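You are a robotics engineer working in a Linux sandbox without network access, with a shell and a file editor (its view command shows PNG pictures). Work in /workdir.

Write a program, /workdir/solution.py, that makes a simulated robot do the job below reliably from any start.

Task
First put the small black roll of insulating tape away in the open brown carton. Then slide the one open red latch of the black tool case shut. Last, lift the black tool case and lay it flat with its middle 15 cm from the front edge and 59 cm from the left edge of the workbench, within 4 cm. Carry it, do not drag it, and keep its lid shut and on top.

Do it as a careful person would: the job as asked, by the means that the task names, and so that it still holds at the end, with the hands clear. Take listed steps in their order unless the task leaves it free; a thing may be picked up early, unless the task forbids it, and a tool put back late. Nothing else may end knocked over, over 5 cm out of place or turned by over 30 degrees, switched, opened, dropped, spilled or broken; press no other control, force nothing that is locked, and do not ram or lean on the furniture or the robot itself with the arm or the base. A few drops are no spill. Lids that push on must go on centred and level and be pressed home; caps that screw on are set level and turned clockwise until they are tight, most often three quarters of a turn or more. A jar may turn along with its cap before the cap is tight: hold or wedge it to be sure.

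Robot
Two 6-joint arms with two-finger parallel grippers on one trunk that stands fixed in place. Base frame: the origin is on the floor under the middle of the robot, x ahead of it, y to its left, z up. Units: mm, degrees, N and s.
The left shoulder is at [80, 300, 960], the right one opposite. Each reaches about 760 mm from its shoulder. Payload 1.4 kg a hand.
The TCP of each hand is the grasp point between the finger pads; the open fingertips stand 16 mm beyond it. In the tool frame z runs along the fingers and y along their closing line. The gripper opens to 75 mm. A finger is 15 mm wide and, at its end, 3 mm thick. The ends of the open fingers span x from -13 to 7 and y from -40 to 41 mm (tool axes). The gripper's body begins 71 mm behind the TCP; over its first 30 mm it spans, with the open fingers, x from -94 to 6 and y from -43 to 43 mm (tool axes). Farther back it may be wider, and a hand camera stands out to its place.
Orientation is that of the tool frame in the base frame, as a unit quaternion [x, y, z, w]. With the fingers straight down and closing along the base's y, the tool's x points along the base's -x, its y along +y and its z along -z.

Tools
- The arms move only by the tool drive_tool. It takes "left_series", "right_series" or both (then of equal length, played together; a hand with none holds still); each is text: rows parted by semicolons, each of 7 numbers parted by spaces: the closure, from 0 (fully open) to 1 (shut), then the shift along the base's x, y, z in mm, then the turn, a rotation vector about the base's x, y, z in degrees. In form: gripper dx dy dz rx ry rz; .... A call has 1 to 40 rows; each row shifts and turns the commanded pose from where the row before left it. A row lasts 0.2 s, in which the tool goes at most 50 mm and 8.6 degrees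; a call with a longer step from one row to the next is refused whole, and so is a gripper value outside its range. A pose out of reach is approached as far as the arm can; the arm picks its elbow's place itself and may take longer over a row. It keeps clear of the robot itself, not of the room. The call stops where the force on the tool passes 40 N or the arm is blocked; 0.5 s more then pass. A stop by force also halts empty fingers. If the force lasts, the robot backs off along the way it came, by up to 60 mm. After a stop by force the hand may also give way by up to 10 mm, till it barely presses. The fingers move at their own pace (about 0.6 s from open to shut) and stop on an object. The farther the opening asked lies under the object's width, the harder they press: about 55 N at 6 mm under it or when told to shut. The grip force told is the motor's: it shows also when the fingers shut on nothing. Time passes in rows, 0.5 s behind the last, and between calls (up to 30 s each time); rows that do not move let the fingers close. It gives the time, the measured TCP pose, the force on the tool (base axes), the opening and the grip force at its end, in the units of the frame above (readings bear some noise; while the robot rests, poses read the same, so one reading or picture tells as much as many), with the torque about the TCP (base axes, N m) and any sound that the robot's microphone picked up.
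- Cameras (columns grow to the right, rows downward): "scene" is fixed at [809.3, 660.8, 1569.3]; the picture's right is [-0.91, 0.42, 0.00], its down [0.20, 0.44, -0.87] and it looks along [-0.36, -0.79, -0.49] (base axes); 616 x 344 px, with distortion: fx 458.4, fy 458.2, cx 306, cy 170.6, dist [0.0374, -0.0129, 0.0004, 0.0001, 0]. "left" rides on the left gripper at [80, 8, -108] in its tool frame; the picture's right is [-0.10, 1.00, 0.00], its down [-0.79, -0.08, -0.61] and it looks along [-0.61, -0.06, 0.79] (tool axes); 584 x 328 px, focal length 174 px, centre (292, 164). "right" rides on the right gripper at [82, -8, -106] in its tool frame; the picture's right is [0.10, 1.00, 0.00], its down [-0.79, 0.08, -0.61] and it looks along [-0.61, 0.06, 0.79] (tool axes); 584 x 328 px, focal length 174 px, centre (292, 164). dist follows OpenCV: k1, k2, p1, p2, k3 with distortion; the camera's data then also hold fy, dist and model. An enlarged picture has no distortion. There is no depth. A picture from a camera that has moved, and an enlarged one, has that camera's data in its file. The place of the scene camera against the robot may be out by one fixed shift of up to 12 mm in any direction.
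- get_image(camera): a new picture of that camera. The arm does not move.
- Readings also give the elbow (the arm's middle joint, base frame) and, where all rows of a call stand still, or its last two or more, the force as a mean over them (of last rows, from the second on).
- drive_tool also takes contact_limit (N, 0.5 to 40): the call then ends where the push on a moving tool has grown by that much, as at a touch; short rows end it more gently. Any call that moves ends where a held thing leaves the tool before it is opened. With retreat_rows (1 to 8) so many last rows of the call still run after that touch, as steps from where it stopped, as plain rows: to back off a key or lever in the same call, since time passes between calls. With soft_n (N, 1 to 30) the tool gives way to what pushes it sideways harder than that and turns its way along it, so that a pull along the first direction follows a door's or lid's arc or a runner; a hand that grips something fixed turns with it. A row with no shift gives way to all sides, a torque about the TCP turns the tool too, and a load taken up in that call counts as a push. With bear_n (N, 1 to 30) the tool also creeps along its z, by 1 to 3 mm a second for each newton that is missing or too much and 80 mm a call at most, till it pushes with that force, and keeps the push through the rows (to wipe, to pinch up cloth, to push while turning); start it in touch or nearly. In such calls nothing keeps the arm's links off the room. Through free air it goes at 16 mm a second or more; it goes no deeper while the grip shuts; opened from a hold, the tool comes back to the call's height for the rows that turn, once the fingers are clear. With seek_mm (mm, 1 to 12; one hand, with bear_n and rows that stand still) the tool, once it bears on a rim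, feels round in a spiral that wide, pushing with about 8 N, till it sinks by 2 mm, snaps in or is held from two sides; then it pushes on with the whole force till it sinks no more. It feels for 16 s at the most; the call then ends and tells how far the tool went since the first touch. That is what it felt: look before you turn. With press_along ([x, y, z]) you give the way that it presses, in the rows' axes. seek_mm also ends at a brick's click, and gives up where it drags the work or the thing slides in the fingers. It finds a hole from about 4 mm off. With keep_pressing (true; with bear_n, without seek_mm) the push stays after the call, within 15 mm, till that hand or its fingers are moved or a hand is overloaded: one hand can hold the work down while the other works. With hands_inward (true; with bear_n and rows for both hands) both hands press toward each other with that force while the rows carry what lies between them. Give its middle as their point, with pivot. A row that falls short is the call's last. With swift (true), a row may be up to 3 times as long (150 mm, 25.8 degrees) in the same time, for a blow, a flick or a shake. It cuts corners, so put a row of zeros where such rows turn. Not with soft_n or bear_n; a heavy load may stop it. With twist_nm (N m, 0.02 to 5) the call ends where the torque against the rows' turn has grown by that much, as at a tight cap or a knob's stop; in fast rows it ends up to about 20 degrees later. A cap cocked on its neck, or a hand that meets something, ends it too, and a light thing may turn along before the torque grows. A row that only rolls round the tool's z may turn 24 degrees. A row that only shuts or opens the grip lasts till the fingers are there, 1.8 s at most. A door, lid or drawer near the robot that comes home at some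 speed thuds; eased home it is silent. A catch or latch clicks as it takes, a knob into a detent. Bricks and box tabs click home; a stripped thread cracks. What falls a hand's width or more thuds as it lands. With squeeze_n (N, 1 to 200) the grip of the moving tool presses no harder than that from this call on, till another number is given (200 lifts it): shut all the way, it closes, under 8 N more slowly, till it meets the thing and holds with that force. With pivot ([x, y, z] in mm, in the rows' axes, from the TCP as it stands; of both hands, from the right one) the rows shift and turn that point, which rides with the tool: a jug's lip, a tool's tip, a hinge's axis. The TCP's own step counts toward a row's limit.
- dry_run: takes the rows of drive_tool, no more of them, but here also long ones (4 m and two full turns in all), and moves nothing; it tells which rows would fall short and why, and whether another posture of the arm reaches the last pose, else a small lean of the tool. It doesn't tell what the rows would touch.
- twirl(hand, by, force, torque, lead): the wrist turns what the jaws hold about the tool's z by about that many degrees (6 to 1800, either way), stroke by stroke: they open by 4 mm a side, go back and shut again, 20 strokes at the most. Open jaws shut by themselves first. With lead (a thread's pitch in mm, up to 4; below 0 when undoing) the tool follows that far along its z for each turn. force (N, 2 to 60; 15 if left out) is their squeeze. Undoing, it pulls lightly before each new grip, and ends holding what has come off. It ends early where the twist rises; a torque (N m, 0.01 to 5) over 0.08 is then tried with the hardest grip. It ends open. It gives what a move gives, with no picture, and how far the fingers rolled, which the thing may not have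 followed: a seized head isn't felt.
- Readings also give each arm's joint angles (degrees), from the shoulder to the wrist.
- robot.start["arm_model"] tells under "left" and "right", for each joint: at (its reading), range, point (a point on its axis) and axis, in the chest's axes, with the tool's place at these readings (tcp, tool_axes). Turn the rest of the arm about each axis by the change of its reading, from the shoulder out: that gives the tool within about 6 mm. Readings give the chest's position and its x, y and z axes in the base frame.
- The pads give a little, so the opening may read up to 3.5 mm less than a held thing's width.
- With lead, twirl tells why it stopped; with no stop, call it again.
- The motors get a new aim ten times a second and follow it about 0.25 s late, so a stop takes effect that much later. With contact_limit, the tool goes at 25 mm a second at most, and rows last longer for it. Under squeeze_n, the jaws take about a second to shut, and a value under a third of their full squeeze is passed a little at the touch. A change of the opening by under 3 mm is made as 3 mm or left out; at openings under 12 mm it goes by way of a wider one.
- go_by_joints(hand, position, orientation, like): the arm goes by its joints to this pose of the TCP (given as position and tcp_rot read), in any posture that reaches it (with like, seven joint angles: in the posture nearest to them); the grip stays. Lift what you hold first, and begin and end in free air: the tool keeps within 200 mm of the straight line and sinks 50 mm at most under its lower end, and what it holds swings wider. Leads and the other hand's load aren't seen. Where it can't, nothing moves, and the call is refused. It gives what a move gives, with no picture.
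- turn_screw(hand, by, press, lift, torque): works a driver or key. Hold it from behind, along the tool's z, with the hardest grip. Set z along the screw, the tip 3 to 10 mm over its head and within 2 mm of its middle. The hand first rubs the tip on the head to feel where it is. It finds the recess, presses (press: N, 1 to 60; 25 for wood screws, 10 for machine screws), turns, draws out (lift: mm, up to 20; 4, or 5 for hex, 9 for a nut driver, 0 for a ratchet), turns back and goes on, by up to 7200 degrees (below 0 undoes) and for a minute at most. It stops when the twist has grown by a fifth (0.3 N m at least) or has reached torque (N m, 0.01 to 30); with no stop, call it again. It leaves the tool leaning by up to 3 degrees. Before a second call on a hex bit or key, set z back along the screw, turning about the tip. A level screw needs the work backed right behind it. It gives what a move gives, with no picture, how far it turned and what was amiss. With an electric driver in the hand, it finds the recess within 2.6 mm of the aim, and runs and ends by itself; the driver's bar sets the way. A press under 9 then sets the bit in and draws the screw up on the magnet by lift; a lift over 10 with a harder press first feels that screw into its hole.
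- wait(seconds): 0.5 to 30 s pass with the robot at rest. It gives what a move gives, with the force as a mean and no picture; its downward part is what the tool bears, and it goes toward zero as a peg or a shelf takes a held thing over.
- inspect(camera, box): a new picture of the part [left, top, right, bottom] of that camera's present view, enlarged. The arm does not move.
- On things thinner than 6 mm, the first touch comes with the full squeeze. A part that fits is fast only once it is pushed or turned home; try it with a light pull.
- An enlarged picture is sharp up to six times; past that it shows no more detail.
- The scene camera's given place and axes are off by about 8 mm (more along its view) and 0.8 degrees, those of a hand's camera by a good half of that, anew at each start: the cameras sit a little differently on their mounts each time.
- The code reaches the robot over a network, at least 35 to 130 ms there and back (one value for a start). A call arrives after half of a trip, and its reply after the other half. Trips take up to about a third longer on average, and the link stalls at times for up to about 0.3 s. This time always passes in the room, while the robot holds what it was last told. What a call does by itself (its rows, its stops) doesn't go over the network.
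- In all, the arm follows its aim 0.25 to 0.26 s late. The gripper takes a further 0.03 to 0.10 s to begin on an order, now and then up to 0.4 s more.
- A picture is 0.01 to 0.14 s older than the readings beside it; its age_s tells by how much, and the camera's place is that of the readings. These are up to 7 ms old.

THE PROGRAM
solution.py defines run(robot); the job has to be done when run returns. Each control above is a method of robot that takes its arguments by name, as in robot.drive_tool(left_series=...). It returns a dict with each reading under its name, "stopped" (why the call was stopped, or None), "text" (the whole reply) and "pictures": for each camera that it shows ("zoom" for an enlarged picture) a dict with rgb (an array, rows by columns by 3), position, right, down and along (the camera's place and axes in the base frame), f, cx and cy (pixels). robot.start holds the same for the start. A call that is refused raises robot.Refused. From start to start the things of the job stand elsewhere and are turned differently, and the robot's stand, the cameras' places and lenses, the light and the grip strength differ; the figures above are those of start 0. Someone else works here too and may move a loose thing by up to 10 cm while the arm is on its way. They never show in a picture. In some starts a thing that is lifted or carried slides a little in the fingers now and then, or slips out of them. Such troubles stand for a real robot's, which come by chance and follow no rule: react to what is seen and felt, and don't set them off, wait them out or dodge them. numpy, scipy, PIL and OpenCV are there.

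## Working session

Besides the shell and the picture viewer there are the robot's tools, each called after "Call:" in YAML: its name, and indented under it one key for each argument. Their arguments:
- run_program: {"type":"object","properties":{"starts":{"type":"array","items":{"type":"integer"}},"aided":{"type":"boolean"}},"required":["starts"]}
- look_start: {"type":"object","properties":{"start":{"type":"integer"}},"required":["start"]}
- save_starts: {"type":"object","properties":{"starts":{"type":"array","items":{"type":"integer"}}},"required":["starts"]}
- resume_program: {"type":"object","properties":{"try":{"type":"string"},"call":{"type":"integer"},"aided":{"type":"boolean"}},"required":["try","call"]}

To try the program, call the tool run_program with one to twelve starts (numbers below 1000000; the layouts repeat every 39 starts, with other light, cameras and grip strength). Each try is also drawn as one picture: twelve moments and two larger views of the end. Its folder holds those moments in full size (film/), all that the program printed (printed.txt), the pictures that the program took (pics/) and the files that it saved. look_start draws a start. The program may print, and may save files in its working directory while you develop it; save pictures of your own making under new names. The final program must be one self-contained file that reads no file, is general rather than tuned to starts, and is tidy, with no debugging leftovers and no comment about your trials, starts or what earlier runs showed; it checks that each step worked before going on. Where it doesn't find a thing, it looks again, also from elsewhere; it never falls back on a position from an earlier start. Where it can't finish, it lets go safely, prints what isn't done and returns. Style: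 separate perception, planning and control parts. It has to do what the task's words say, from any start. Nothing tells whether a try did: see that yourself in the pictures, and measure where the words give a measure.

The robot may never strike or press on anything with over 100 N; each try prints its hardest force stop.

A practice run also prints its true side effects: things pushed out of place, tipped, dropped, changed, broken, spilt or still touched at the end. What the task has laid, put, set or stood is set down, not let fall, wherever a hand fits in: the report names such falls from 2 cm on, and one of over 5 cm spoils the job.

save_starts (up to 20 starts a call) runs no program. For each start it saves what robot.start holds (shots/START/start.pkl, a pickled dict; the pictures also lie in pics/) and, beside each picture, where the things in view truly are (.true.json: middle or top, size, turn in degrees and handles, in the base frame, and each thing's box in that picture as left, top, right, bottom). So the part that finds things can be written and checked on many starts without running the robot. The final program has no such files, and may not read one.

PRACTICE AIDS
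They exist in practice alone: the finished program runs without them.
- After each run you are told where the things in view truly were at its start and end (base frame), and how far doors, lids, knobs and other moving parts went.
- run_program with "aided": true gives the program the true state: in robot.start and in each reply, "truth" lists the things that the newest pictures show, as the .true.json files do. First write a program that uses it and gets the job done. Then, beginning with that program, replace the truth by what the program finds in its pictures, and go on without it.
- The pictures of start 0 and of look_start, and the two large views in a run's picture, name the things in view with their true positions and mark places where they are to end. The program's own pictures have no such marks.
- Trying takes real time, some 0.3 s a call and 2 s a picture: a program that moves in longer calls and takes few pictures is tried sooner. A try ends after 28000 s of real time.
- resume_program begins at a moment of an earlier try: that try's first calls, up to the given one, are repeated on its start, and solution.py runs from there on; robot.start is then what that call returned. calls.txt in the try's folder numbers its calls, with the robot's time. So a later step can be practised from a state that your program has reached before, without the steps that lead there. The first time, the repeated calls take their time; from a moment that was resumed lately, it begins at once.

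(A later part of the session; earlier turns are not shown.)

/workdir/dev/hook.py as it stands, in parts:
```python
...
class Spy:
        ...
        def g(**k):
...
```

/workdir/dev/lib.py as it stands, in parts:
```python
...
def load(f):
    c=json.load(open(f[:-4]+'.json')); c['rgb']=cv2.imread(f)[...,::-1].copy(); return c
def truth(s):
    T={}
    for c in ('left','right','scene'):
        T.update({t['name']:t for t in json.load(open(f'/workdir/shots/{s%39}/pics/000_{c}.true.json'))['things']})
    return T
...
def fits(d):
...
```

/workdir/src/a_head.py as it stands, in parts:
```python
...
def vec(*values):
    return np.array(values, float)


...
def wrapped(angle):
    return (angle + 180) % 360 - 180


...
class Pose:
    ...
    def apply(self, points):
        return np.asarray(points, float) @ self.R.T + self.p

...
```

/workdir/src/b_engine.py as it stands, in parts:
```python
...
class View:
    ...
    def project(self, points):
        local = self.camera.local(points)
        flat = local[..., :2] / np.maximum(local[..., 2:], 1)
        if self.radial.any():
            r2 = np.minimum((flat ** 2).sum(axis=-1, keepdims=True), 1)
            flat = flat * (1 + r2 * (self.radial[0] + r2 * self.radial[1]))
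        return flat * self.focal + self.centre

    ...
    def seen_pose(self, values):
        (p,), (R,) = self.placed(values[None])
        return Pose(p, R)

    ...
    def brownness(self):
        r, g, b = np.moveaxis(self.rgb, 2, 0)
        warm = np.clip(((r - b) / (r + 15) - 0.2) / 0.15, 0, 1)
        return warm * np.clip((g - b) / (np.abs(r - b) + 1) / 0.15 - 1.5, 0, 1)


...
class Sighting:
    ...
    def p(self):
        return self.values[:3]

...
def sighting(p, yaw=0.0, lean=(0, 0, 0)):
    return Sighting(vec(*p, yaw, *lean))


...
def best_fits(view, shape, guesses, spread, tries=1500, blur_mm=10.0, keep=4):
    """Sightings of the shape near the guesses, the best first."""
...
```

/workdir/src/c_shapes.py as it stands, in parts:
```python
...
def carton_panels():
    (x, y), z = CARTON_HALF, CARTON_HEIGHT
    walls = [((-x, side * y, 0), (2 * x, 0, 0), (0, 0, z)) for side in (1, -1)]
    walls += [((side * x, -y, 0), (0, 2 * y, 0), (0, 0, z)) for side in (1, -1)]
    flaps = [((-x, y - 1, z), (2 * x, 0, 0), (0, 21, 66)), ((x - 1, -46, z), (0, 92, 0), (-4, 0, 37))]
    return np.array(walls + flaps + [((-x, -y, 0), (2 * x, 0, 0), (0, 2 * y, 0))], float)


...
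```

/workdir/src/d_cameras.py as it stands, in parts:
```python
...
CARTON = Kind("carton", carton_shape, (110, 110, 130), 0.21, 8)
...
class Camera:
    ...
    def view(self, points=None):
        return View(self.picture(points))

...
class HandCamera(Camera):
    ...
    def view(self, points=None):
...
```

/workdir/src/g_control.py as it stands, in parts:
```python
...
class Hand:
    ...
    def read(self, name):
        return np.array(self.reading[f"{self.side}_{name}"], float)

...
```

```bash
cd /workdir; cat src/h_job.py
```

```text
# ======================================================================================================
# The job: finding things and getting about
# ======================================================================================================
TRIES = 8
CLEAR_HEIGHT = 1000
CORNER_AROUND = vec(345, 200, BENCH_HEIGHT)
CORNER_VANTAGES = ((342, 300, 1046), (320, 260, 1060), (300, 290, 1040), (350, 240, 1070))      # of the left hand
VANTAGES = ((280, -380, 1080), (250, -480, 1060), (320, -250, 1120), (280, -380, 1080))
LOOK_AT = {CARTON: (vec(0, 0, 50), 280, (22, 6, 3, 2.5)),      # the point looked at, its distance and the spread
           CASE: (vec(-70, 0, 20), 320, (22, 6, 3, 2.5)),
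           TAPE: (vec(0, 0, 0), 260, (60, 5, 0, 2))}


def rise_clear(hand):
    pose = hand.pose.shifted(Z * max(0, CLEAR_HEIGHT - hand.pose.p[2]))
    hand.move([pose])
    return pose


class Workplace:
    """The robot and what it has seen. The right hand does the work; the left one looks at the bench's corner."""

    def __init__(self, robot):
        self.robot = robot
        self.hand, self.left = Hand(robot, "right"), Hand(robot, "left")
        self.eye, self.left_eye = HandCamera(robot, self.hand), HandCamera(robot, self.left)
        self.scene = Camera(robot, "scene")
        self.scene_error = np.zeros(3)
        self.seen = {}
        self.view = None        # the one in which the hand's camera last looked for a thing
        self.trail = []         # the hand's poses since it left free air
        self.grip = None        # the hand in the frame of the tape, while it holds it

    @contextmanager
    def attempt(self):
        """Where what is tried goes wrong, say so and back out of it."""
        try:
            yield
        except (Trouble, self.robot.Refused) as trouble:
            print(f"Setback: {trouble}.")
            with suppress(Trouble, self.robot.Refused):
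                self.retreat()

    def find_corner(self):
        """Look at the bench's corner with the left hand till two sightings agree; then take that hand away again."""
        left, home = self.left, self.left.pose
        above, places = rise_clear(left), []
        try:
            for vantage in CORNER_VANTAGES:
                left.move([Pose(vec(*vantage), pointing(0, 20))])
                self.left_eye.calibrate()
                if corner := search_corner(self.left_eye.view(), CORNER_AROUND):
                    if alike := [place for place in places if np.linalg.norm(place - corner.p) < 14]:
                        self.seen[BENCH_CORNER] = sighting(np.mean([corner.p, *alike], axis=0))
                        return
                    places.append(corner.p)
            raise Trouble("the workbench's corner was not found")
        finally:
            left.move([above, home])

    def look_from_afar(self, kind):
        """Search for the thing with the scene camera. Tells whether it was found."""
        corner = self.seen[BENCH_CORNER].p + self.scene_error
        last = [self.seen[kind].p + self.scene_error] if kind in self.seen else []
        if kind is CARTON:
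            found = search_carton(self.scene, corner, (20, 3, 8, 0.3))
        elif kind is CASE:
            found = search_case(self.scene, corner, last)
        else:
            found = search_tape(self.scene, last[0], self.seen[CASE].p[2] + self.scene_error[2])
        if found:
            self.seen[kind] = sighting(found.p - self.scene_error, found.yaw)
        return found is not None

    def look(self, kind, spread):
        """Find the thing with the hand's camera, from where the hand is."""
        last = self.seen[kind]
        self.view = self.eye.view_of(kind, last.p, spread[0])
        if kind in (CASE, CARTON):
            found = find_again(self.view, kind, last, spread)
        elif spread[0] > 40:
            found = find(self.view, kind, tape_guesses(last.p, self.seen[CASE].p[2], last.lean), spread, 12000)
        else:
            found = find(self.view, kind, [last], spread)
        if found:
            self.seen[kind] = found
        return found

    def confirm(self, kind, spread):
        """Look again at a thing that the hand is coming close to."""
        before = self.seen[kind]
        if not self.look(kind, spread) or np.linalg.norm(self.seen[kind].p - before.p) > 30:
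            raise Trouble(f"the {kind.name} is not where it was")

    def locate(self, kind, first_side=0):
        """Go and look at the thing till it is seen where it was expected; else search for it and change sides."""
        offset, distance, spread = LOOK_AT[kind]
        for side in range(first_side, first_side + 5):
            expected = self.seen[kind] = sighting(self.seen[kind].p, self.seen[kind].yaw)
            postures = list(look_postures(self.room(), expected.p + offset, distance, self.spheres()))
            if postures:
                self.travel(postures[side % len(postures)])
            found = self.look(kind, spread)
            if not found:
                self.look_from_afar(kind)
            elif kind is TAPE or np.linalg.norm(found.p - expected.p) < 50:
                return found
        raise Trouble(f"the {kind.name} was not found")

    def room(self, with_case=True):
        blocks = bench_blocks(self.seen[BENCH_CORNER].p) + carton_blocks(self.seen[CARTON].pose)
        return Room(self.hand.arm, blocks + (case_blocks(self.seen[CASE].pose) if with_case else []))

    def spheres(self):
        hand = hand_spheres(self.hand.opening)
        return holding_tape(hand, self.grip) if self.grip else hand

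    def travel(self, joints):
        """Go through free air."""
        path = self.room().route(self.hand.joints, joints, self.spheres())
        if path is None:
            raise Trouble("the arm found no free way")
        self.trail = []
        self.hand.move([self.hand.arm.pose(step) for step in path[1:]])

    def travel_to(self, pose):
        self.travel(self.hand.arm.nearest(pose)[0])

    def advance(self, pose, tolerance):
        """Go on slowly, close to things."""
        self.trail.append(self.hand.pose)
        self.hand.move([pose], SLOW, tolerance, 25)

    def retreat(self):
        """Go back into free air the way the hand came."""
        trail, self.trail = self.trail, []
        if trail:
            self.hand.move(trail[::-1], 1.5 * SLOW)

    def home_in(self, kind, pose_at, distances, spread):
        """Come at the thing, looking again at each distance. pose_at gives the hand's pose for a sighting there."""
        def goal(distance):
            return self.seen[kind].as_read(pose_at(self.seen[kind], distance))

        self.travel_to(goal(distances[0]))
        for distance in distances[1:]:
            self.confirm(kind, spread)
            self.advance(goal(distance), 3 if distance else 1.5)
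            spread = (4, 4, min(spread[2], 1), 1)


def survey(place):
    """Find the bench's corner, the carton and the case. Where the arm hides them, it goes elsewhere."""
    for vantage in VANTAGES:
        with place.attempt():
            if BENCH_CORNER not in place.seen:
                place.find_corner()
            for kind in (CARTON, CASE):
                if kind not in place.seen:
                    place.look_from_afar(kind)
            rise_clear(place.hand)
            place.eye.calibrate()
            if CARTON not in place.seen or CASE not in place.seen:
                place.hand.move([Pose(vec(*vantage), pointing(0, 25))])
                place.eye.calibrate()
                if found := search_carton(place.eye, place.seen[BENCH_CORNER].p, (20, 6, 8, 2)):
                    place.seen.setdefault(CARTON, found)
                continue
            rough = place.seen[CASE]
            place.scene_error = rough.p - place.locate(CASE).p
            return True
    return False


# ======================================================================================================
# The job: the tape
# ======================================================================================================
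TAPE_SQUEEZE, HOOK_PRESS = 25, 4
STEEPEST_SETTING_TILT = 46      # with more, the hand's camera would meet the bench


def stow_tape(place):
    for _ in range(TRIES):
        with place.attempt():
            if place.grip:
                place.look_from_afar(CARTON)
                set_down_near(place)
            carton = place.locate(CARTON, 1)
            if TAPE in place.seen and tape_lies_in(place.view, carton):
                return True
            stowing, _ = plan_stowing(place.room(), carton)
            place.seen.setdefault(TAPE, sighting(place.seen[CASE].p + CASE_HALF[2] * Z))
            fetch_tape(place, stowing)
            lower_into_carton(place, stowing)
    if place.grip:
        with place.attempt():
            set_down_near(place)
    return False


def fetch_tape(place, stowing):
    """Take the tape by its wall. Where it lies too far for that, it is first carried or drawn nearer."""
    for _ in range(5):
        place.locate(TAPE)
        if take_by_wall(place, stowing):
            return
        if take_from_outside(place):
            set_down_near(place)
        else:
            draw_nearer(place)
    raise Trouble("the tape cannot be brought within reach")


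def take(place, grips, opening, widths, distances):
    """Take the tape with the first grip that is in reach. Tells whether there was one."""
    hand, tape = place.hand, place.seen[TAPE]
    grip = grip_in_reach(place.room(), tape, grips, hand_spheres(opening), 5)
    if grip is None:
        return False
    hand.set_opening(opening)
    place.home_in(TAPE, lambda seen, distance: grip.shifted(seen.p).backed(distance), distances, (10, 7, 0, 1.5))
    hand.set_opening(0, TAPE_SQUEEZE)
    if not widths[0] < hand.opening < widths[1]:
        hand.set_opening(opening)
        raise Trouble("the fingers missed the tape")
    place.grip = Pose(np.zeros(3), turn(-Z * bearing(grip.R[:, 1]) + 90 * Z)) @ grip
    place.trail = [hand.pose.backed(15).shifted(20 * Z)]
    place.retreat()
    return True


def check_hold(place):
    if place.hand.opening < 5:
        place.grip, place.seen[TAPE] = None, sighting((*place.hand.pose.p[:2], BENCH_HEIGHT))
        raise Trouble("the tape has left the fingers")


def take_from_outside(place):
    azimuth = place.hand.arm.azimuth_to(place.seen[TAPE].p)
    grips = (outside_grip(azimuth + swing, tilt) for tilt in range(24, 70, 2) for swing in (0, 15, -15))
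    return take(place, grips, FULL_OPENING, (38, 53), (75, 35, 0))


def take_by_wall(place, stowing):
    azimuth = place.hand.arm.azimuth_to(place.seen[TAPE].p)
    grips = (wall_grip(azimuth + swing, stowing.values[0], stowing.side) for swing in (0, 25, -25, 50, -50))
    return take(place, grips, WALL_OPENING, (7, 19), (60, 26, 0))


def draw_nearer(place):
    """Hook the fingertips into the tape's hole and draw it toward the robot."""
    hand, tape = place.hand, place.seen[TAPE]
    azimuth = hand.arm.azimuth_to(tape.p)
    grips = (hook_grip(azimuth, tilt, roll, along)
             for along in (4, -4, -12) for tilt in range(40, 76, 2) for roll in (90, -90))
    grip = grip_in_reach(place.room(), tape, grips, SHUT_HAND, 0)
    if grip is None:
        raise Trouble("the tape is out of reach")
    hand.set_opening(0, TAPE_SQUEEZE)
    place.home_in(TAPE, lambda seen, distance: grip.shifted(seen.p + 0.2 * distance * Z).backed(distance),
                  (70, 28, 0), (10, 7, 0, 1.5))
    tape, hooked = place.seen[TAPE], Pose(hand.pose.p - 8 * Z, hand.aim.R)
    way = -np.clip(tape.p[0] - place.seen[CASE].p[0] + 30, 40, 130) * heading(azimuth)
    hand.drive([hand.arm.straining(hooked.shifted(share * way), -HOOK_PRESS * Z, 16 * Z)
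                for share in np.linspace(0, 1, 4)], SLOW)
    place.seen[TAPE], place.trail = sighting(tape.p + way), [hand.pose.backed(10).shifted(45 * Z)]
    hand.drive([hand.pose], SLOW)
    place.retreat()


def set_down_near(place):
    """Set the tape down near the bench's front, where the hand can stand upright over it."""
    hand = place.hand
    check_hold(place)
    tilt = np.degrees(np.arccos(-place.grip.R[2, 2]))
    slant = max(0, tilt - STEEPEST_SETTING_TILT)
    spot = free_spot(place.room(), place.seen[BENCH_CORNER].p)
    R = turn(Z * hand.arm.azimuth_to(spot)) @ turn(Y * slant)
    pose = Pose(spot + Z * TAPE_RADIUS * np.sin(np.radians(slant)), R) @ place.grip
    place.travel_to(pose.shifted(35 * Z))
    check_hold(place)
    hand.drive(hand.aims_for([pose.shifted(-7 * Z)]), SLOW / 2)
    hand.set_opening(hand.opening + 22)
    place.grip, place.seen[TAPE] = None, sighting(spot)
    hand.move([hand.pose.backed(25).shifted(35 * Z)])


def lower_into_carton(place, stowing):
    hand, grip = place.hand, stowing.grip
    check_hold(place)
    way, _ = stowing.entry(hand.arm, place.seen[CARTON], grip)
    place.travel(way[0])
    for stage, spread in ((1, (12, 7, 3, 2.5)), (2, (4, 4, 1, 1.5)), (3, (3, 3, 1, 1))):
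        check_hold(place)
        place.confirm(CARTON, spread)
        stowing, gap = plan_stowing(place.room(), place.seen[CARTON], stowing, grip)
        if gap < 0:
            raise Trouble("there is no room for the hand in the carton")
        way, _ = stowing.entry(hand.arm, place.seen[CARTON], grip)
        place.advance(hand.arm.pose(way[stage]), 2)
    hand.set_opening(RELEASE_OPENING)
    place.grip, place.seen[TAPE] = None, sighting(hand.pose.p)
    place.retreat()


# ======================================================================================================
# The job: the latch
# ======================================================================================================
THUMB_PRESS, THUMB_DRAG, MOST_DRAG = 7.0, 5.0, 11.0     # N, into the latch's face and along it


def shut_latch(place):
    """Push the open latch till it is seen shut. Without a click, it is pushed a second time."""
    sides, viewpoint, pushes = (1, -1), 0, 0
    for _ in range(TRIES):
        with place.attempt():
            case = place.locate(CASE, viewpoint)
            found = {side: seen for side in sides if (seen := latch_slide(place.eye, case, side))}
            side = max(found, key=lambda side: found[side][0], default=None)
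            shut_below = 8 if place.hand.clicks or not pushes else 3 if pushes > 1 else -np.inf
            if side and found[side][0] > shut_below:
                sides, (slide, place.seen[LATCHES[side]]) = (side,), found[side]
                push_latch(place, side, max(slide, 0), THUMB_PRESS + min(pushes, 2))
                pushes += 1
            elif len(found) == len(sides):
                return True
            else:
                viewpoint += 2
    return False


def push_latch(place, side, slide, press):
    """Slide the latch by friction, as with a thumb. The aim follows the fingertips, so that the forces stay."""
    hand, kind = place.hand, LATCHES[side]
    R = next(thumb_turns(place.room(False), place.seen[CASE], place.seen[kind], side), None)
    if R is None:
        raise Trouble("there is no room for the hand at the latch")

    def thumb(*at):
        return place.seen[kind].as_read(place.seen[kind].pose @ thumb_pose(side, R, *at))

    hand.set_opening(0, 20)
    place.travel_to(thumb(6, 25, 45))
    for at, spread in ((THUMB_NEAR, (9, 7, 0.5, 1.5)), ((6, 2), (3, 3, 0.5, 0.7))):
        place.confirm(kind, spread)
        place.advance(thumb(*at), 3)
    _, way, normal = (place.seen[kind].pose.R @ part for part in latch_track(side))
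    touch = thumb(6, -3).shifted(Z * (hand.aim.p - hand.pose.p)[2])
    hand.drive([hand.arm.straining(touch, -press * normal, 16 * Z)], SLOW)
    touch = touch.shifted(normal * ((hand.pose.p - touch.p) @ normal))
    start, clicks, gone, drag = hand.pose.p, hand.clicks, 0.0, THUMB_DRAG
    while hand.clicks == clicks and gone < slide + 12 and drag <= MOST_DRAG and not hand.stopped:
        hand.drive([hand.arm.straining(touch.shifted(-gone * way), -press * normal - drag * way, 16 * Z)], SLOW)
        before, gone = gone, max(gone, (start - hand.pose.p) @ way)
        drag += gone - before < 3
    hand.drive([Pose(hand.pose.p + 8 * normal, touch.R)])
    place.trail = [thumb(-10, 25, 45)]
    place.retreat()


# ======================================================================================================
# The job: the case
# ======================================================================================================
CASE_WEIGHT = 9.3
EAR_PUSH = 28           # how far the aim goes toward the ear, for the finger to lie against it
MOST_SAG = 12           # with more, the case's hinge comes close to the bench
CLOSE_ENOUGH = 20


def move_case(place):
    for attempt in range(TRIES):
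        with place.attempt():
            case = place.locate(CASE, 1 - attempt % 2)
            goal = case_goal(place.hand.arm, place.seen[BENCH_CORNER].p, place.seen[CARTON])
            if np.linalg.norm((case.p - goal)[:2]) < CLOSE_ENOUGH:
                return True
            try:
                take_case(place)
                carry_case(place, goal)
            finally:
                let_go_of_case(place)
    return False


def take_case(place):
    """Pinch the handle with a finger against the ear. The tall ear keeps the case from swinging down."""
    hand = place.hand
    tilt = least_tilt(hand.arm, place.seen[CASE], place.seen[CASE].pose, HANDLE_ROOT)
    hand.set_opening(CASE_OPENING)
    place.home_in(CASE, lambda seen, height: seen.pose @ raised(case_grip(HANDLE_ROOT, tilt), height),
                  (95, 65, 0), (10, 7, 2, 2))
    hand.drive([hand.aim.shifted(EAR_PUSH * place.seen[CASE].pose.R[:, 1])], SLOW)
    place.trail = []


def carry_case(place, goal):
    """Lift the case, carry it low over the bench and set it down; sooner where it sags in the fingers."""
    hand, case = place.hand, place.seen[CASE]
    held_at, middle = case.pose.local(hand.pose.p), hand.pose.local(case.p)

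    def holding(station, height):
        at = held_at + height * Z
        return case.as_read(station @ case_grip(at, least_tilt(hand.arm, case, station, at)))

    for squeeze in (15, FULL_SQUEEZE):
        hand.set_opening(0, squeeze)
    if not 17 < hand.opening < 27:
        raise Trouble("the fingers missed the handle")
    lying, stations = place.eye.view(), carry_stations(case, goal)
    lift = [hand.arm.straining(holding(*stop), CASE_WEIGHT * Z, middle) for stop in ((case.pose, 0), stations[0])]
    if not hand.drive(lift, 2 * SLOW):
        raise Trouble("the case could not be lifted")
    for station, height in stations:
        hand.move([holding(station, height)], 1.5 * SLOW, most_lag=np.inf)
        place.seen[CASE] = sighting(station.p, bearing(station.R[:, 0]))
        sag = sag_of_held_case(lying, place.eye.view(), case, held_at)
        if sag > MOST_SAG:
            break
    hand.move([holding(station, 0)], SLOW, 4, np.inf)
    hand.drive([Pose(hand.pose.p - 4 * Z, turn(3 * Y) @ hand.pose.R)], SLOW)
    if sag > MOST_SAG:
        raise Trouble("the case sags in the fingers")


def let_go_of_case(place):
    hand = place.hand
    if not place.trail and hand.pose.p[2] < CLEAR_HEIGHT:
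        hand.set_opening(CASE_OPENING)
        free = hand.pose.shifted(-7 * place.seen[CASE].pose.R[:, 1])
        place.trail = [raised(free, 95), free]
    place.retreat()


STEPS = ((survey, "finding the things"), (stow_tape, "putting the tape in the carton"),
         (shut_latch, "shutting the latch"), (move_case, "carrying the case to its place"))


def run(robot):
    place = Workplace(robot)
    for index, (step, _) in enumerate(STEPS):
        if not step(place):
            print("Not done:", "; ".join(words for _, words in STEPS[index:]))
            return
    print("Done.")
```

```bash
cd /workdir; cat dev/hook.py dev/lib.py dev/mk.sh dev/ed.py dev/pc.py dev/t46.py dev/ev.py dev/sf.py
```

```text
# ---------------- development hook ----------------
import pickle
np.set_printoptions(suppress=True, precision=1, linewidth=200)
SKIP = SKIP_; LOG = []; TRUTH = {}; STATE = {'calls': 0, 'verbose': VERBOSE}
ST0={'arm_model': {'left': {'at': [0.05, 26.5, 0.0, 92.86, 61.26, 90.39, -0.3], 'range': [[-148.0, 173.0], [-88.0, 118.0], [0.0, 0.0], [2.0, 175.0], [-88.0, 88.0], [2.0, 178.0], [-118.0, 118.0]], 'point': [[60.0, 300.0, -40.9], [80.0, 300.0, 0.0], [80.0, 300.0, 0.0], [197.8, 299.9, 236.3], [440.7, 299.7, 168.4], [479.4, 299.7, 94.0], [439.5, 299.9, 59.1]], 'axis': [[0.0, 0.0, -1.0], [0.0008, 1.0, 0.0], [0.0, 0.0, 0.0], [0.0008, 1.0, 0.0], [0.0008, 1.0, 0.0], [0.9999, -0.0008, -0.011], [0.011, -0.0067, 0.9999]], 'slides': [False, False, False, False, False, False, False], 'tcp': [394.1, 301.1, -71.4], 'tool_axes': [[-0.9999, 0.0061, 0.011], [0.0062, 1.0, 0.0067], [-0.011, 0.0067, -0.9999]]}, 'right': {'at': [0.26, 7.95, 0.0, 118.43, 53.65, 89.81, -0.27], 'range': [[-148.0, 173.0], [-88.0, 118.0], [0.0, 0.0], [2.0, 175.0], [-88.0, 88.0], [2.0, 178.0], [-118.0, 118.0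]], 'point': [[60.0, -300.0, -40.9], [80.0, -299.9, 0.0], [80.0, -299.9, 0.0], [116.5, -299.7, 261.5], [349.4, -298.7, 164.5], [388.8, -298.5, 90.4], [349.3, -298.6, 55.2]], 'axis': [[0.0, 0.0, 1.0], [-0.0046, 1.0, 0.0], [0.0, 0.0, 0.0], [-0.0046, 1.0, 0.0], [-0.0046, 1.0, 0.0], [-1.0, -0.0046, 0.0005], [-0.0005, 0.0033, -1.0]], 'slides': [False, False, False, False, False, False, False], 'tcp': [305.2, -298.5, -75.8], 'tool_axes': [[-1.0, -0.0092, 0.0005], [-0.0092, 1.0, 0.0033], [-0.0005, 0.0033, -1.0]]}}, 'chest axes': [[1.0, 0.0, 0.0], [0.0, 1.0, 0.0], [0.0, 0.0, 1.0]], 'chest position': [0.1, 0.0, 960.1]}
class Spy:
    def __init__(s, robot):
        s._r = robot; s.start = robot.start; s.Refused = robot.Refused; s._t(robot.start)
        if len(s.start.get('pictures', {})) < 3:
            s.drive_tool(right_series='0 0 0 0 0 0 0')
            pics = {c: s.get_image(camera=c)['pictures'][c] for c in ('left', 'right', 'scene')}
            s.start = {**ST0, **s.start, **s.wait(seconds=0.5), 'pictures': pics}
    def _t(s, r):
        for t in r.get('truth', []): TRUTH[t['name']] = t
    def __getattr__(s, n):
        f = getattr(s._r, n)
        def g(**k):
            r = f(**k); STATE['calls'] += 1; s._t(r)
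            pics = {c: dict(p, rgb=cv2.imencode('.png', np.asarray(p['rgb']))[1]) for c, p in r.get('pictures', {}).items()}
            LOG.append(('call', STATE['calls'], n, k, dict(r, pictures=pics)))
            if r.get('stopped') or any('reach' in a for a in r):
                print(' #%d' % STATE['calls'], (r.get('stopped') or 'out of reach')[:70], r.get('right_ft_force'))
            for a, b in r.items():
                if 'sound' in a or 'hear' in a or 'micro' in a: print(' #%d' % STATE['calls'], a, str(b)[:60])
            return r
        return g
NAMES = {'latch': ('left case latch', 0), 'tool case': ('tool case', 19), 'carton': ('small carton', -34), 'tape': ('insulating tape roll', 0)}
_find = find
def find(view, kind, guesses, spread, tries=3000):
    f = _find(view, replace(kind, least_match=-9), guesses, spread, tries)
    t = TRUTH.get(NAMES.get(kind.name, ('', 0))[0])
    if kind.name.startswith('work'): c = TRUTH.get('tool case'); t = c and dict(centre=[c['centre'][0] - 313, c['centre'][1] + 585, 900])
    fields, view.fields = view.fields, {}
    light, rgb, clear = view.light, view.rgb, view.clear
    v = dict(camera=(view.camera.p, view.camera.R), focal=view.focal, centre=view.centre, radial=view.radial, pivot=view.pivot, rgb=rgb.astype(np.uint8), clear=clear > 0)
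    view.fields = fields
    LOG.append(('fit', STATE['calls'], kind.name, v, [g.values for g in guesses], spread, f.values, f.match, t))
    if STATE['verbose'] == 1:
        e = f.p - (vec(*t['centre']) + Z * NAMES.get(kind.name, (0, 0))[1]) if t else f.p
        print(' #%d' % STATE['calls'], kind.name[:6], 'm%.2f' % f.match, np.round(e).astype(int).tolist(), 'y%.0f' % f.yaw, np.round(f.lean, 1).tolist())
    return f if f.match >= kind.least_match else None
def snap(place, name='insulating tape roll', r=70):
    h = place.hand
    place.scene.picture(h.pose.p + place.scene_error + box_corners(-vec(r, r, r / 2), vec(r, r, r / 2))); place.eye.picture()
    t = TRUTH.get(name, {})
    print(' #%d snap' % STATE['calls'], np.round(h.pose.p).astype(int).tolist(), 'w', h.opening, 'F', np.round(h.read('ft_force')).astype(int).tolist(), t.get('centre'), t.get('tilt', t.get('now')), (TRUTH['tool case']['centre'], TRUTH['tool case']['yaw']) if 'latch' in name else '')
def rep(place, tag):
    h = place.hand
    if not TRUTH: return
    place.scene.picture(h.pose.p + vec(127, -43, 7) + place.scene_error + box_corners(-vec(190, 190, 50), vec(190, 190, 50)))
    t = TRUTH['tool case']; g = TRUTH.get('left case latch', {}).get('centre', [0] * 3)[2], TRUTH['tool case lid']['pivot'][2], t['handles'][0][2]
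    print(' #%d' % STATE['calls'], tag, *np.round((h.pose.p - vec(*t['handles'][0])) @ turn(Z * (t['yaw'] + 90))).astype(int), 'h%.0f' % np.degrees(np.arccos(-h.pose.R[2, 2])), 'w%.1f' % h.opening, *np.int_(t['centre']), 'y%d t%d' % (t['yaw'] + 90, t['tilt']), 'BF', *(np.int_(g) - 938)[1:], 'lag%.0f' % (h.arm.nearest(h.aim, h.joints)[0] - h.joints)[3])
_run = run
STEPS = [s for s in STEPS if s[0].__name__ not in SKIP]
def run(robot):
    try:
        _run(Spy(robot))
    finally:
        pickle.dump(LOG, open('log.pkl', 'wb'))
def lat(place, start, way, normal, drag):
    if not TRUTH or not STATE['verbose']: return
    h = place.hand; place.eye.picture(); d = h.pose.p - start
    print('  %d:%.0f,%.0f,%.0f s%.0f' % (drag, d @ way, d @ normal, d[2], TRUTH['left case latch']['now']), end='')
import glob,json,pickle,time,sys
for f in sorted(glob.glob('/workdir/src/[a-z]_*.py')): exec(compile(open(f).read(),f,'exec'))
np.set_printoptions(suppress=True,precision=1,linewidth=200)
def load(f):
    c=json.load(open(f[:-4]+'.json')); c['rgb']=cv2.imread(f)[...,::-1].copy(); return c
def truth(s):
    T={}
    for c in ('left','right','scene'):
        T.update({t['name']:t for t in json.load(open(f'/workdir/shots/{s%39}/pics/000_{c}.true.json'))['things']})
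    return T
def start(s): return pickle.load(open(f'/workdir/shots/{s}/start.pkl','rb'))
def draw(view,shape,s,k=2,im=None,gain=1.3,txt=''):
    if im is None: im=cv2.resize(np.clip(view.rgb[...,::-1]*gain,0,255).astype(np.uint8),None,fx=k,fy=k,interpolation=cv2.INTER_CUBIC)
    f=Fit(view,shape,s,np.ones(7)); pl=view.placed(s.values[None])
    for m in f.marks:
        px,n=f.seen(m,pl)
        for (u,v),nn in zip(px[0],n[0]):
            if abs(u)>3000 or abs(v)>3000: continue
            c=(int(round((u+.5)*k-.5)),int(round((v+.5)*k-.5)))
            cv2.circle(im,c,1,[(255,0,255),(0,255,255),(0,255,0)][m.cue.order],-1)
            if m.cue.order==1: cv2.line(im,c,(int(c[0]+4*nn.real),int(c[1]+4*nn.imag)),(0,200,255),1)
    cv2.putText(im,txt,(5,18),0,0.55,(0,255,255),1)
    return im
def sheet(ims,cols,out='/workdir/pics/a.png'):
    h=max(i.shape[0] for i in ims); w=max(i.shape[1] for i in ims)
    ims=[cv2.copyMakeBorder(i,0,h-i.shape[0],0,w-i.shape[1],0) for i in ims]
    while len(ims)%cols: ims.append(ims[0]*0)
    cv2.imwrite(out,np.vstack([np.hstack(ims[i:i+cols]) for i in range(0,len(ims),cols)]))
def tool(r,h='right'): return Pose(np.array(r[h+'_position'],float),Rotation.from_quat(r[h+'_tcp_rot']).as_matrix())
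def calib(pic,T,w):
    v=View(pic); v.camera=T.inverse()@v.camera; v.pivot=v.camera.p; sh=fingers_shape(w)
    f=best_fits(v,sh,[sighting((0,0,0))],(4,4,4,0,.3,.3,.3),tries=1500,blur_mm=3,keep=3)[0]
    (p,),(Rm,)=v.placed(f.values[None]); return Pose(p,Rm).inverse(),f
def hview(pic,T,w,fix):
    v=View(pic,T.p); v.camera=T@fix@T.inverse()@v.camera; v.hide([T.apply(s) for s in gripper_solids(w)]); return v
def handpics(d,h='right'):
    L=pickle.load(open(d+'/log.pkl','rb')); out=[]; r=None
    for i,x in enumerate(L):
        if h+'_position' in x: r=x
        for k,p in x.get('pictures',{}).items():
            if np.linalg.norm(np.array(p['position'])-r[h+'_position'])<150: out.append((i,k,p,tool(r,h),r[h+'_gripper_width']))
    return out
def lastrun(s): return sorted(glob.glob(f'/workdir/runs/*_start{s}'))[-1]
def fits(d):
    out=[]
    for e in pickle.load(open(d+'/log.pkl','rb')):
        if e[0]!='fit': continue
        _,call,name,v,g,spread,val,m,t=e
        V=View(dict(rgb=v['rgb'],position=v['camera'][0],right=v['camera'][1][:,0],down=v['camera'][1][:,1],along=v['camera'][1][:,2],f=v['focal'][0],fy=v['focal'][1],cx=v['centre'][0],cy=v['centre'][1],dist=v['radial']),v['pivot'])
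        V.clear=v['clear'].astype(np.float32)
        kind=[k for k in [*globals().values(),LATCHES[1]] if isinstance(k,Kind) and k.name==name][0]
        out.append(dict(call=call,kind=kind,view=V,guesses=[Sighting(x) for x in g],spread=spread,found=Sighting(val,m),truth=t))
    return out
def calls(d): return {e[1]:dict(e[4],_n=e[2],_k=e[3]) for e in pickle.load(open(d+'/log.pkl','rb')) if e[0]=='call'}
#!/bin/bash
# mk.sh [0|1 verbose | final] [extra file]
cd /workdir
if [ "$1" = final ]; then cat src/[a-z]_*.py > solution.py; else (cat src/[a-z]_*.py $2; echo; echo "VERBOSE=${1:-1}; SKIP_=\"$SKIP\""; cat dev/hook.py) > solution.py; fi
python3 -m py_compile solution.py && wc -l solution.py
def sub(p,a,b):
    p='/workdir/src/'+p; s=open(p).read(); assert s.count(a)==1,(p,a,s.count(a)); open(p,'w').write(s.replace(a,b))
def between(p,a,b,new):
    p='/workdir/src/'+p; s=open(p).read(); i=s.index(a); j=s.index(b,i) if b else len(s); open(p,'w').write(s[:i]+new+s[j:])
# pc.py RUN a b : print calls
exec(open('/workdir/dev/lib.py').read())
d=lastrun(sys.argv[1]) if sys.argv[1].isdigit() else '/workdir/runs/'+sys.argv[1]
C=calls(d); F={}
for f in fits(d): F.setdefault(f['call'],[]).append(f)
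for i in range(int(sys.argv[2]),int(sys.argv[3])+1):
    if i not in C: continue
    c=C[i]
    if 'right_series' in c['_k']:
        rows=np.array([r.split() for r in c['_k']['right_series'].split(';')],float); T=tool(c)
        print(i,'n%d'%len(rows),np.round(rows[:,1:].sum(0)).astype(int).tolist(),'p',np.round(T.p).astype(int).tolist(),'t%.0f'%np.degrees(np.arccos(-T.R[2,2])),'q',np.round(np.delete(c['right_joint angles'],2)).astype(int).tolist(),'F',np.round(c['right_ft_force']).astype(int).tolist(),'w',c['right_gripper_width'],(c['stopped'] or '')[8:60],'OOR' if any('out of reach' in k for k in c) else '')
    for f in F.get(i,[]): print(i,'  fit',f['kind'].name,f['found'].values,'m%.2f'%f['found'].match,f['truth'] and f['truth']['centre'])
exec(open('/workdir/dev/lib.py').read())
F=[f for f in fits(lastrun(sys.argv[1])) if f['call'] in eval(sys.argv[2])]
sheet([draw(f['view'],f['kind'].shape,f['found'],.8,txt='%d %.2f'%(f['call'],f['found'].match),gain=1) for f in F],3)
# ev.py RUNNUMBER : summary of the aided runs
exec(open('/workdir/dev/lib.py').read())
for d in sorted(glob.glob('/workdir/runs/%03d_*'%int(sys.argv[1]))):
    C=calls(d); s=int(d.split('start')[1]); k0=np.array(truth(s)['tool case']['centre']); T={}; path=[]; h=None
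    for i,c in C.items():
        if 'right_position' in c: h=c
        new={t['name']:t for t in c.get('truth',[])}; T.update(new)
        if c['_n']=='get_image' and 'tool case' in new and 'tool case lid' in new and h and 17<h['right_gripper_width']<27 and h['right_position'][2]<1000:
            path.append('%d:%d/%d'%(new['tool case']['centre'][0],new['tool case lid']['pivot'][2]-938,new['tool case']['handles'][0][2]-938))
    F=fits(d); cor=[f for f in F if f['kind'] is BENCH_CORNER][-1]['found'].p-(k0+vec(-313,585,-19)); cs=[f for f in F if f['kind'] is CASE][-1]['found'].p
    k=np.array(T['tool case']['centre']); i=lambda v:np.round(v[:2]).astype(int).tolist()
    print(s,'err',i(k-k0-vec(-163,-5,0)),'corner',i(cor),'see',i(cs-k),' '.join(path))
# sf.py START calls(comma or a-b) [cols] [scale]: show fits / pictures of these calls
exec(open('/workdir/dev/lib.py').read())
d=lastrun(sys.argv[1]) if sys.argv[1].isdigit() else '/workdir/runs/'+sys.argv[1]
want=[]
for x in sys.argv[2].split(','):
    a=x.split('-'); want+=list(range(int(a[0]),int(a[-1])+1))
k=float(sys.argv[4]) if len(sys.argv)>4 else .8
F={f['call']:f for f in fits(d)}; ims=[]; C=calls(d)
for c in want:
    if c in F: f=F[c]; ims.append(draw(f['view'],f['kind'].shape,f['found'],k,txt='%d %.2f'%(c,f['found'].match)))
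    else:
        for p in C.get(c,{}).get('pictures',{}).values():
            im=cv2.resize(cv2.convertScaleAbs(cv2.imdecode(p['rgb'],1)[...,::-1].copy(),alpha=1.3),None,fx=k,fy=k,interpolation=cv2.INTER_AREA if k<1 else cv2.INTER_CUBIC); cv2.putText(im,str(c),(5,18),0,.55,(0,255,255),1); ims.append(im)
sheet(ims,int(sys.argv[3]) if len(sys.argv)>3 else 3); print(len(ims))
```

```bash
cd /workdir; cat dev/t31.py; ls runs | wc -l; ls runs/*/log.pkl | wc -l; du -sh runs; python3 - <<'E'
exec(open('/workdir/dev/lib.py').read())
print(truth(6)['small carton'])
print([k for k in truth(6)])
E
```

```text
exec(open('/workdir/dev/lib.py').read())
class Cam:
    def __init__(s,p): s.p=p
    def view(s): return View(s.p)
for s in range(40):
    st=start(s); T=truth(s); c=vec(*T['tool case']['centre']); corner=vec(c[0]-313,c[1]+585,900)
    v=View(st['pictures']['scene'])
    places=[p for p in brown_patches(v,950) if -60<p[0]-corner[0]<660 and p[1]<corner[1]+60]
    g=[sighting((*p[:2],900),y) for p in places[:3] for y in range(0,360,20)]
    fs=best_fits(v,CARTON.shape,g,(20,20,3,8,.3,.3,.3),200,8) if g else []
    t=vec(*T['small carton']['centre'])
    print(s,np.int_(v.camera.p).tolist(),'carton',np.int_(t[:2]).tolist(),'n',len(places),[('%.2f'%f.match,int(np.linalg.norm((f.p-t)[:2])),int(wrapped(f.yaw-T['small carton']['yaw']))) for f in fs[:2]], 'R',np.int_(st['right_position']).tolist())
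74
68
2.5G	runs
{'name': 'small carton', 'centre': [466.0, 30.0, 934.0], 'size': [100.0, 110.0, 68.0], 'yaw': -138.0, 'tilt': 0, 'foot_top_z': [900.0, 968.0], 'box': [247, 237, 317, 315]}
['insulating tape roll', 'small carton', 'left case latch', 'tool case', 'workbench top', 'brass spacer', 'side carton flap', 'right case latch', 'cable scrap', 'back carton flap', 'tool case lid']
```

```bash
cd /workdir; python3 dev/pc.py 6 1 30; python3 dev/sf.py 6 4,5,6,7,21 3 .8
```

```text
4   fit workbench's corner [408.7 252.3 899.4  -0.2   0.7  -1.   -3.8] m0.49 [400.0, 250.0, 900]
7   fit carton [484.4  33.3 899.7 222.7   0.1   0.1  -0. ] m0.41 [466.0, 30.0, 934.0]
8   fit tool case [ 746.6 -348.1  929.4    1.     0.7    0.4    0. ] m0.51 [713.0, -335.0, 919.0]
9 n4 [0, 0, 116, 0, 0, 0] p [305, -299, 997] t1 q [0, 4, 96, 80, 90, 0] F [-3, 0, -3] w 74.9  
11 n26 [244, -39, 113, -2, -43, -5] p [548, -339, 1114] t43 q [-5, 27, 48, 63, 90, 0] F [-9, 1, -8] w 74.9  
12   fit tool case [ 720.2 -336.7  929.1    0.3    1.1   -1.2   -0.1] m0.19 [713.0, -335.0, 919.0]
12   fit tool case [ 796.5 -370.3  930.1   -0.9    0.5    0.5    0.5] m0.15 [713.0, -335.0, 919.0]
13 n18 [-50, 336, 15, 60, 19, -28] p [501, -6, 1132] t42 q [27, 29, 47, 62, 83, 86] F [-2, -2, -2] w 74.9  
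14   fit carton [474.   28.9 901.1 222.    1.8   2.5  -0.4] m0.34 [466.0, 30.0, 934.0]
15 n18 [124, -325, -51, -62, -26, 25] p [622, -326, 1080] t50 q [-3, 36, 45, 49, 90, 1] F [-10, 1, -7] w 74.9  
16   fit tape [ 736.7 -374.4  976.2   -0.     0.1   -0.1   -0.1] m0.55 [720.0, -370.0, 984.0]
17 n4 [0, 0, 0, 0, 0, 0] p [625, -328, 1076] t49 q [-3, 36, 46, 48, 91, 1] F [-3, 1, -3] w 0.0  
18 n18 [49, -39, -18, 69, -9, -60] p [672, -366, 1060] t52 q [-11, 37, 58, 34, 86, 86] F [-7, 3, -3] w 0.0  
19   fit tape [ 758.2 -358.4  980.     0.     0.5   -0.2    0.4] m0.10 [738.0, -315.0, 984.0]
20 n20 [-174, 367, 71, 0, 14, 41] p [500, -2, 1132] t38 q [27, 38, 30, 74, 83, 87] F [7, 2, 4] w 0.0  
21   fit carton [474.1  29.2 901.6 221.7   1.9   2.6  -0.2] m0.27 [466.0, 30.0, 934.0]
21   fit carton [462.6  21.9 885.3  41.4   3.2  -0.9   0.2] m0.30 [466.0, 30.0, 934.0]
22 n18 [134, -361, -49, -61, -32, 22] p [632, -360, 1080] t53 q [-6, 35, 50, 42, 90, 0] F [8, 0, 5] w 0.0  
23   fit tape [ 755.4 -315.4  978.2    0.     0.4   -0.6    0.2] m0.59 [738.0, -315.0, 984.0]
24 n4 [0, 0, 0, 0, 0, 0] p [632, -361, 1079] t53 q [-6, 35, 50, 42, 90, 0] F [5, 1, 3] w 0.0  
25 n18 [56, 47, -24, 74, -8, -47] p [687, -314, 1064] t57 q [-6, 37, 62, 25, 86, 87] F [-5, 1, -1] w 0.0  
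26 n1 [1, 0, -9, 1, 0, 0] p [688, -313, 1058] t57 q [-6, 37, 63, 24, 86, 88] F [2, 0, 2] w 0.0  
27   fit tape [ 742.8 -319.9  981.1    0.     0.3   -1.3    0.1] m0.50 [738.0, -315.0, 984.0]
28 n4 [22, -6, -31, 0, -1, 0] p [708, -319, 1018] t56 q [-7, 43, 61, 20, 85, 88] F [-7, 2, -2] w 0.0  
29 n1 [2, 0, 8, -1, -1, 0] p [711, -320, 1024] t57 q [-7, 43, 61, 19, 85, 87] F [-13, 3, -3] w 0.0  
30   fit tape [ 742.3 -320.   984.     0.     0.4   -1.5    0.1] m0.51 [738.0, -315.0, 984.0]
3
```

View /workdir/pics/a.png

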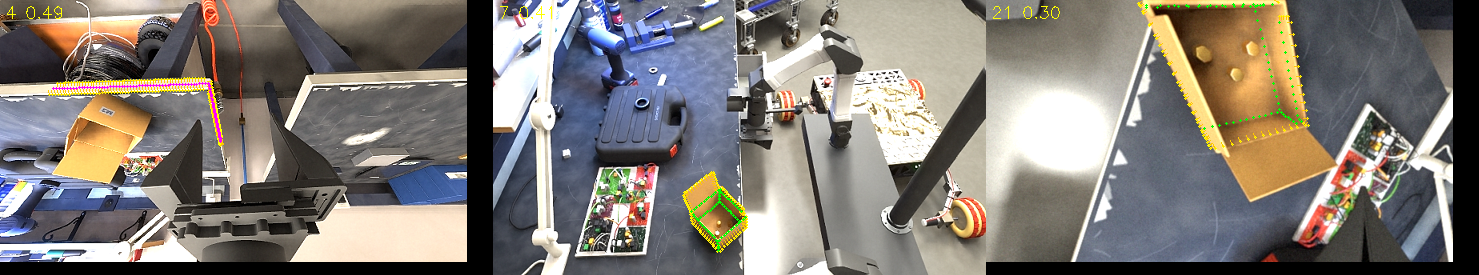

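```bash
cd /workdir; cat > dev/t47.py <<'E'
# collect carton views with the truth
exec(open('/workdir/dev/lib.py').read())
out=[]
for d in sorted(glob.glob('/workdir/runs/*/log.pkl')):
    d=d[:-8]; n=int(d.split('/')[-1][:3])
    if n<25: continue
    try: F=fits(d)
    except Exception as e: print(d,e); continue
    seen=set()
    for f in F:
        if f['kind'] is CARTON and f['truth'] and f['call'] not in seen:
            seen.add(f['call']); v=f['view']; v.rgb=v.rgb.astype(np.uint8); v.light=None; v.clear=v.clear.astype(np.uint8)
            out.append(dict(run=d.split('/')[-1],call=f['call'],view=v,guesses=[g.values for g in f['guesses']],spread=f['spread'],found=f['found'].values,match=f['found'].match,truth=f['truth']))
pickle.dump(out,open('/workdir/dev/cartons.pkl','wb')); print(len(out))
E
python3 dev/t47.py
```

```text
233
```

```bash
cd /workdir; cat > dev/t48.py <<'E'
exec(open('/workdir/dev/lib.py').read())
D=pickle.load(open('/workdir/dev/cartons.pkl','rb'))
def overlap(view,carton):
    pose=view.seen_pose(carton.values); drawn=np.zeros(view.clear.shape,np.uint8)
    for corner,a,b in carton_panels():
        cv2.fillConvexPoly(drawn,view.project(pose.apply([corner,corner+a,corner+a+b,corner+b])).astype(np.int32),1)
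    brown=cv2.morphologyEx((view.brownness()>0.5).astype(np.uint8),cv2.MORPH_OPEN,np.ones((3,3)))
    drawn,brown=(drawn>0)&(view.clear>0),(brown>0)&(view.clear>0)
    _,lab=cv2.connectedComponents(brown.astype(np.uint8))
    brown=np.isin(lab,np.unique(lab[drawn&brown]))
    return (drawn&brown).sum()/max(drawn.sum(),1),(drawn&brown).sum()/max(brown.sum(),1)
part=int(sys.argv[1]); R=[]
for i,e in enumerate(D):
    if i%2!=part: continue
    v=e['view']; v.rgb=v.rgb.astype(np.float32); v.light=np.log(v.rgb.mean(axis=2)+12); v.clear=v.clear.astype(np.float32)
    t=e['truth']; p=vec(*t['centre'][:2],900); scene=np.linalg.norm(v.camera.p[2])>1400
    if scene: p[:2]=e['found'][:2]
    else: p[0]+=7
    lean=e['found'][4:]*0
    sp=(20,20,6,8,2.5,2.5,2.5) if not scene else (20,20,3,8,.3,.3,.3)
    good=best_fits(v,CARTON.shape,[sighting(p,t['yaw'])],(12,12,6,3,*sp[4:]),3000,8)[0]
    bad=[f for f in best_fits(v,CARTON.shape,[sighting(p,t['yaw']+y) for y in range(40,330,20)],sp,400,8,6) if abs(wrapped(f.yaw-t['yaw']))>25]
    R.append((i,e['run'],e['call'],scene,(good.match,*overlap(v,good)),[(f.match,*overlap(v,f),wrapped(f.yaw-t['yaw'])) for f in bad]))
    v.fields.clear(); e['view']=None
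pickle.dump(R,open('/workdir/dev/r48_%d.pkl'%part,'wb'))
E
export OMP_NUM_THREADS=1; time (python3 dev/t48.py 0 & python3 dev/t48.py 1; wait)
python3 - <<'E'
import pickle,numpy as np
R=sorted(sum([pickle.load(open('/workdir/dev/r48_%d.pkl'%p,'rb')) for p in (0,1)],[]))
np.set_printoptions(precision=2,suppress=True)
for sc in (True,False):
    G=np.array([r[4] for r in R if r[3]==sc]); print('scene' if sc else 'hand',len(G)); print(np.percentile(G,[0,5,25,50,95],axis=0))
    B=np.array([max(r[5]) for r in R if r[3]==sc and r[5]]); print(np.percentile(B,[5,50,75,95,100],axis=0))
for r in R:
    if r[5] and max(r[5])[0]>r[4][0]-0.06: print(r[:4],np.array(r[4]),np.array(max(r[5])))
E
```

```text
scene 56
[[0.07 0.11 0.42]
 [0.15 0.16 0.75]
 [0.32 0.82 0.98]
 [0.44 0.92 0.99]
 [0.51 0.96 1.  ]]
[[   0.15    0.17    0.67 -178.93]
 [   0.29    0.88    0.81   87.88]
 [   0.32    0.9     0.95  178.93]
 [   0.39    0.95    0.98  179.38]
 [   0.39    0.99    0.98  179.91]]
hand 177
[[0.   0.   0.  ]
 [0.25 0.86 0.85]
 [0.31 0.92 0.99]
 [0.35 0.95 0.99]
 [0.46 0.99 1.  ]]
[[   0.17    0.64    0.6  -178.61]
 [   0.25    0.77    0.79   88.3 ]
 [   0.28    0.84    0.95  175.92]
 [   0.33    0.96    0.99  179.52]
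 [   0.37    0.99    1.    179.9 ]]
(17, '030_start37', 11, np.True_) [0.07 0.19 0.89] [  0.15   0.16   0.75 -84.65]
(18, '030_start37', 19, np.True_) [0.15 0.11 0.42] [ 0.23  0.17  0.71 95.02]
(19, '030_start37', 30, np.True_) [0.18 0.18 0.85] [  0.14   0.18   0.9  -79.93]
(20, '030_start37', 33, np.True_) [0.15 0.11 0.43] [ 0.23  0.16  0.69 94.89]
(21, '030_start37', 35, np.False_) [0. 0. 0.] [  0.   0.   0. 140.]
(22, '030_start37', 36, np.True_) [0.14 0.11 0.47] [ 0.22  0.17  0.74 93.65]
(23, '030_start37', 39, np.False_) [0. 0. 0.] [ 0.    0.24  1.   40.2 ]
(24, '030_start37', 40, np.True_) [0.15 0.59 0.97] [  0.16   0.54   0.98 -98.78]
(25, '030_start37', 43, np.False_) [0.02 0.   0.  ] [ 0.04  0.    0.   88.73]
(26, '030_start37', 44, np.True_) [0.35 0.98 0.97] [  0.3    0.93   0.98 -89.56]
(28, '030_start37', 80, np.False_) [0.26 0.96 0.99] [  0.28   0.76   0.76 178.55]
(37, '030_start41', 48, np.False_) [0.37 0.93 1.  ] [ 0.32  0.74  0.98 89.72]
(44, '030_start8', 52, np.False_) [0.27 0.97 1.  ] [  0.22   0.76   0.75 179.44]
(53, '032_start21', 11, np.True_) [0.3  0.61 0.98] [   0.38    0.89    0.96 -172.69]
(54, '032_start21', 17, np.False_) [0.25 0.98 0.99] [  0.29   0.82   0.99 -92.56]
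(55, '032_start21', 57, np.False_) [0.3  0.71 0.98] [ 0.33  0.75  0.95 87.18]
(56, '032_start21', 58, np.True_) [0.17 0.48 0.97] [   0.21    0.7     0.97 -170.64]
(57, '032_start21', 68, np.False_) [0.25 0.9  0.99] [  0.24   0.98   0.75 177.79]
(58, '032_start21', 77, np.False_) [0.33 0.94 0.99] [  0.29   0.75   0.7  -91.04]
(60, '032_start21', 98, np.False_) [0.29 0.84 0.83] [  0.25   0.83   0.77 -91.52]
(61, '032_start21', 101, np.False_) [0.29 0.81 0.86] [  0.24   0.75   0.82 175.94]
(62, '032_start21', 106, np.False_) [0.25 0.7  0.99] [  0.27   0.65   0.83 -91.24]
(65, '032_start37', 17, np.False_) [0.25 0.97 0.99] [  0.27   0.7    0.68 -90.61]
(69, '032_start37', 63, np.False_) [0.31 0.89 0.99] [  0.29   0.63   0.64 -91.  ]
(88, '037_start19', 65, np.False_) [0.33 0.93 0.99] [  0.28   0.96   0.75 177.89]
(93, '037_start21', 14, np.False_) [0.3  0.98 1.  ] [  0.27   0.75   0.67 -90.93]
(96, '037_start21', 60, np.False_) [0.32 0.96 1.  ] [  0.27   0.92   0.64 -94.43]
(97, '037_start21', 66, np.False_) [0.34 0.9  1.  ] [  0.3    0.67   0.63 -93.33]
(103, '037_start34', 58, np.False_) [0.32 0.92 0.99] [ 0.26  0.68  0.54 90.78]
(113, '038_start28', 30, np.False_) [0.3  0.98 1.  ] [   0.27    0.77    0.99 -177.26]
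(114, '038_start28', 37, np.False_) [0.29 0.98 0.99] [   0.25    0.79    0.96 -177.31]
(117, '038_start28', 54, np.False_) [0.3  0.98 1.  ] [   0.25    0.78    0.97 -179.44]
(118, '038_start28', 60, np.False_) [0.29 0.98 0.99] [   0.26    0.79    0.96 -177.56]
(136, '038_start6', 51, np.False_) [0.29 0.87 1.  ] [  0.29   0.86   0.92 179.11]
(137, '038_start6', 52, np.True_) [0.33 0.83 0.98] [   0.29    0.87    0.77 -178.83]
(138, '038_start6', 59, np.False_) [0.32 0.97 1.  ] [ 0.27  0.72  0.74 88.58]
(168, '040_start28', 91, np.False_) [0.36 0.94 0.99] [ 0.31  0.75  0.96 95.12]
(183, '043_start2', 54, np.False_) [0.4  0.95 0.99] [ 0.37  0.82  0.94 87.43]
(194, '043_start4', 56, np.False_) [0.33 0.94 0.99] [ 0.28  0.83  0.95 91.4 ]
(207, '043_start6', 21, np.False_) [0.25 0.98 1.  ] [  0.3    0.99   0.76 179.52]
(208, '043_start6', 72, np.False_) [0.31 0.98 0.96] [  0.25   0.71   1.   -87.97]
(209, '043_start6', 73, np.True_) [0.32 0.82 0.99] [   0.27    0.97    0.85 -179.85]
(210, '043_start6', 80, np.False_) [0.32 0.84 0.99] [  0.31   0.94   0.81 -91.28]
(211, '043_start6', 96, np.False_) [0.19 0.94 0.77] [ 0.18  0.8   0.97 88.3 ]
(212, '043_start6', 97, np.True_) [0.27 0.7  0.99] [  0.27   0.85   0.88 179.91]
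(213, '043_start6', 106, np.False_) [0.34 0.85 0.99] [  0.33   0.94   0.78 -91.42]
(214, '043_start6', 120, np.False_) [0.21 0.9  0.91] [ 0.19  0.83  0.9  95.2 ]
(215, '043_start6', 121, np.True_) [0.26 0.72 0.99] [   0.28    0.87    0.88 -179.24]
(216, '043_start6', 130, np.False_) [0.33 0.96 0.94] [  0.32   0.94   0.65 -91.25]
(217, '043_start6', 148, np.False_) [0.24 0.95 0.7 ] [  0.22   0.96   0.58 -89.42]
(219, '043_start6', 155, np.False_) [0.25 0.9  0.78] [  0.23   0.94   0.63 -88.59]
(220, '043_start6', 163, np.False_) [0.3  0.92 0.92] [  0.29   0.84   0.67 -90.99]
(222, '043_start8', 15, np.False_) [0.29 0.98 0.99] [  0.25   0.75   0.98 179.21]
real	8m38.565s
user	14m20.963s
sys	0m21.349s
```

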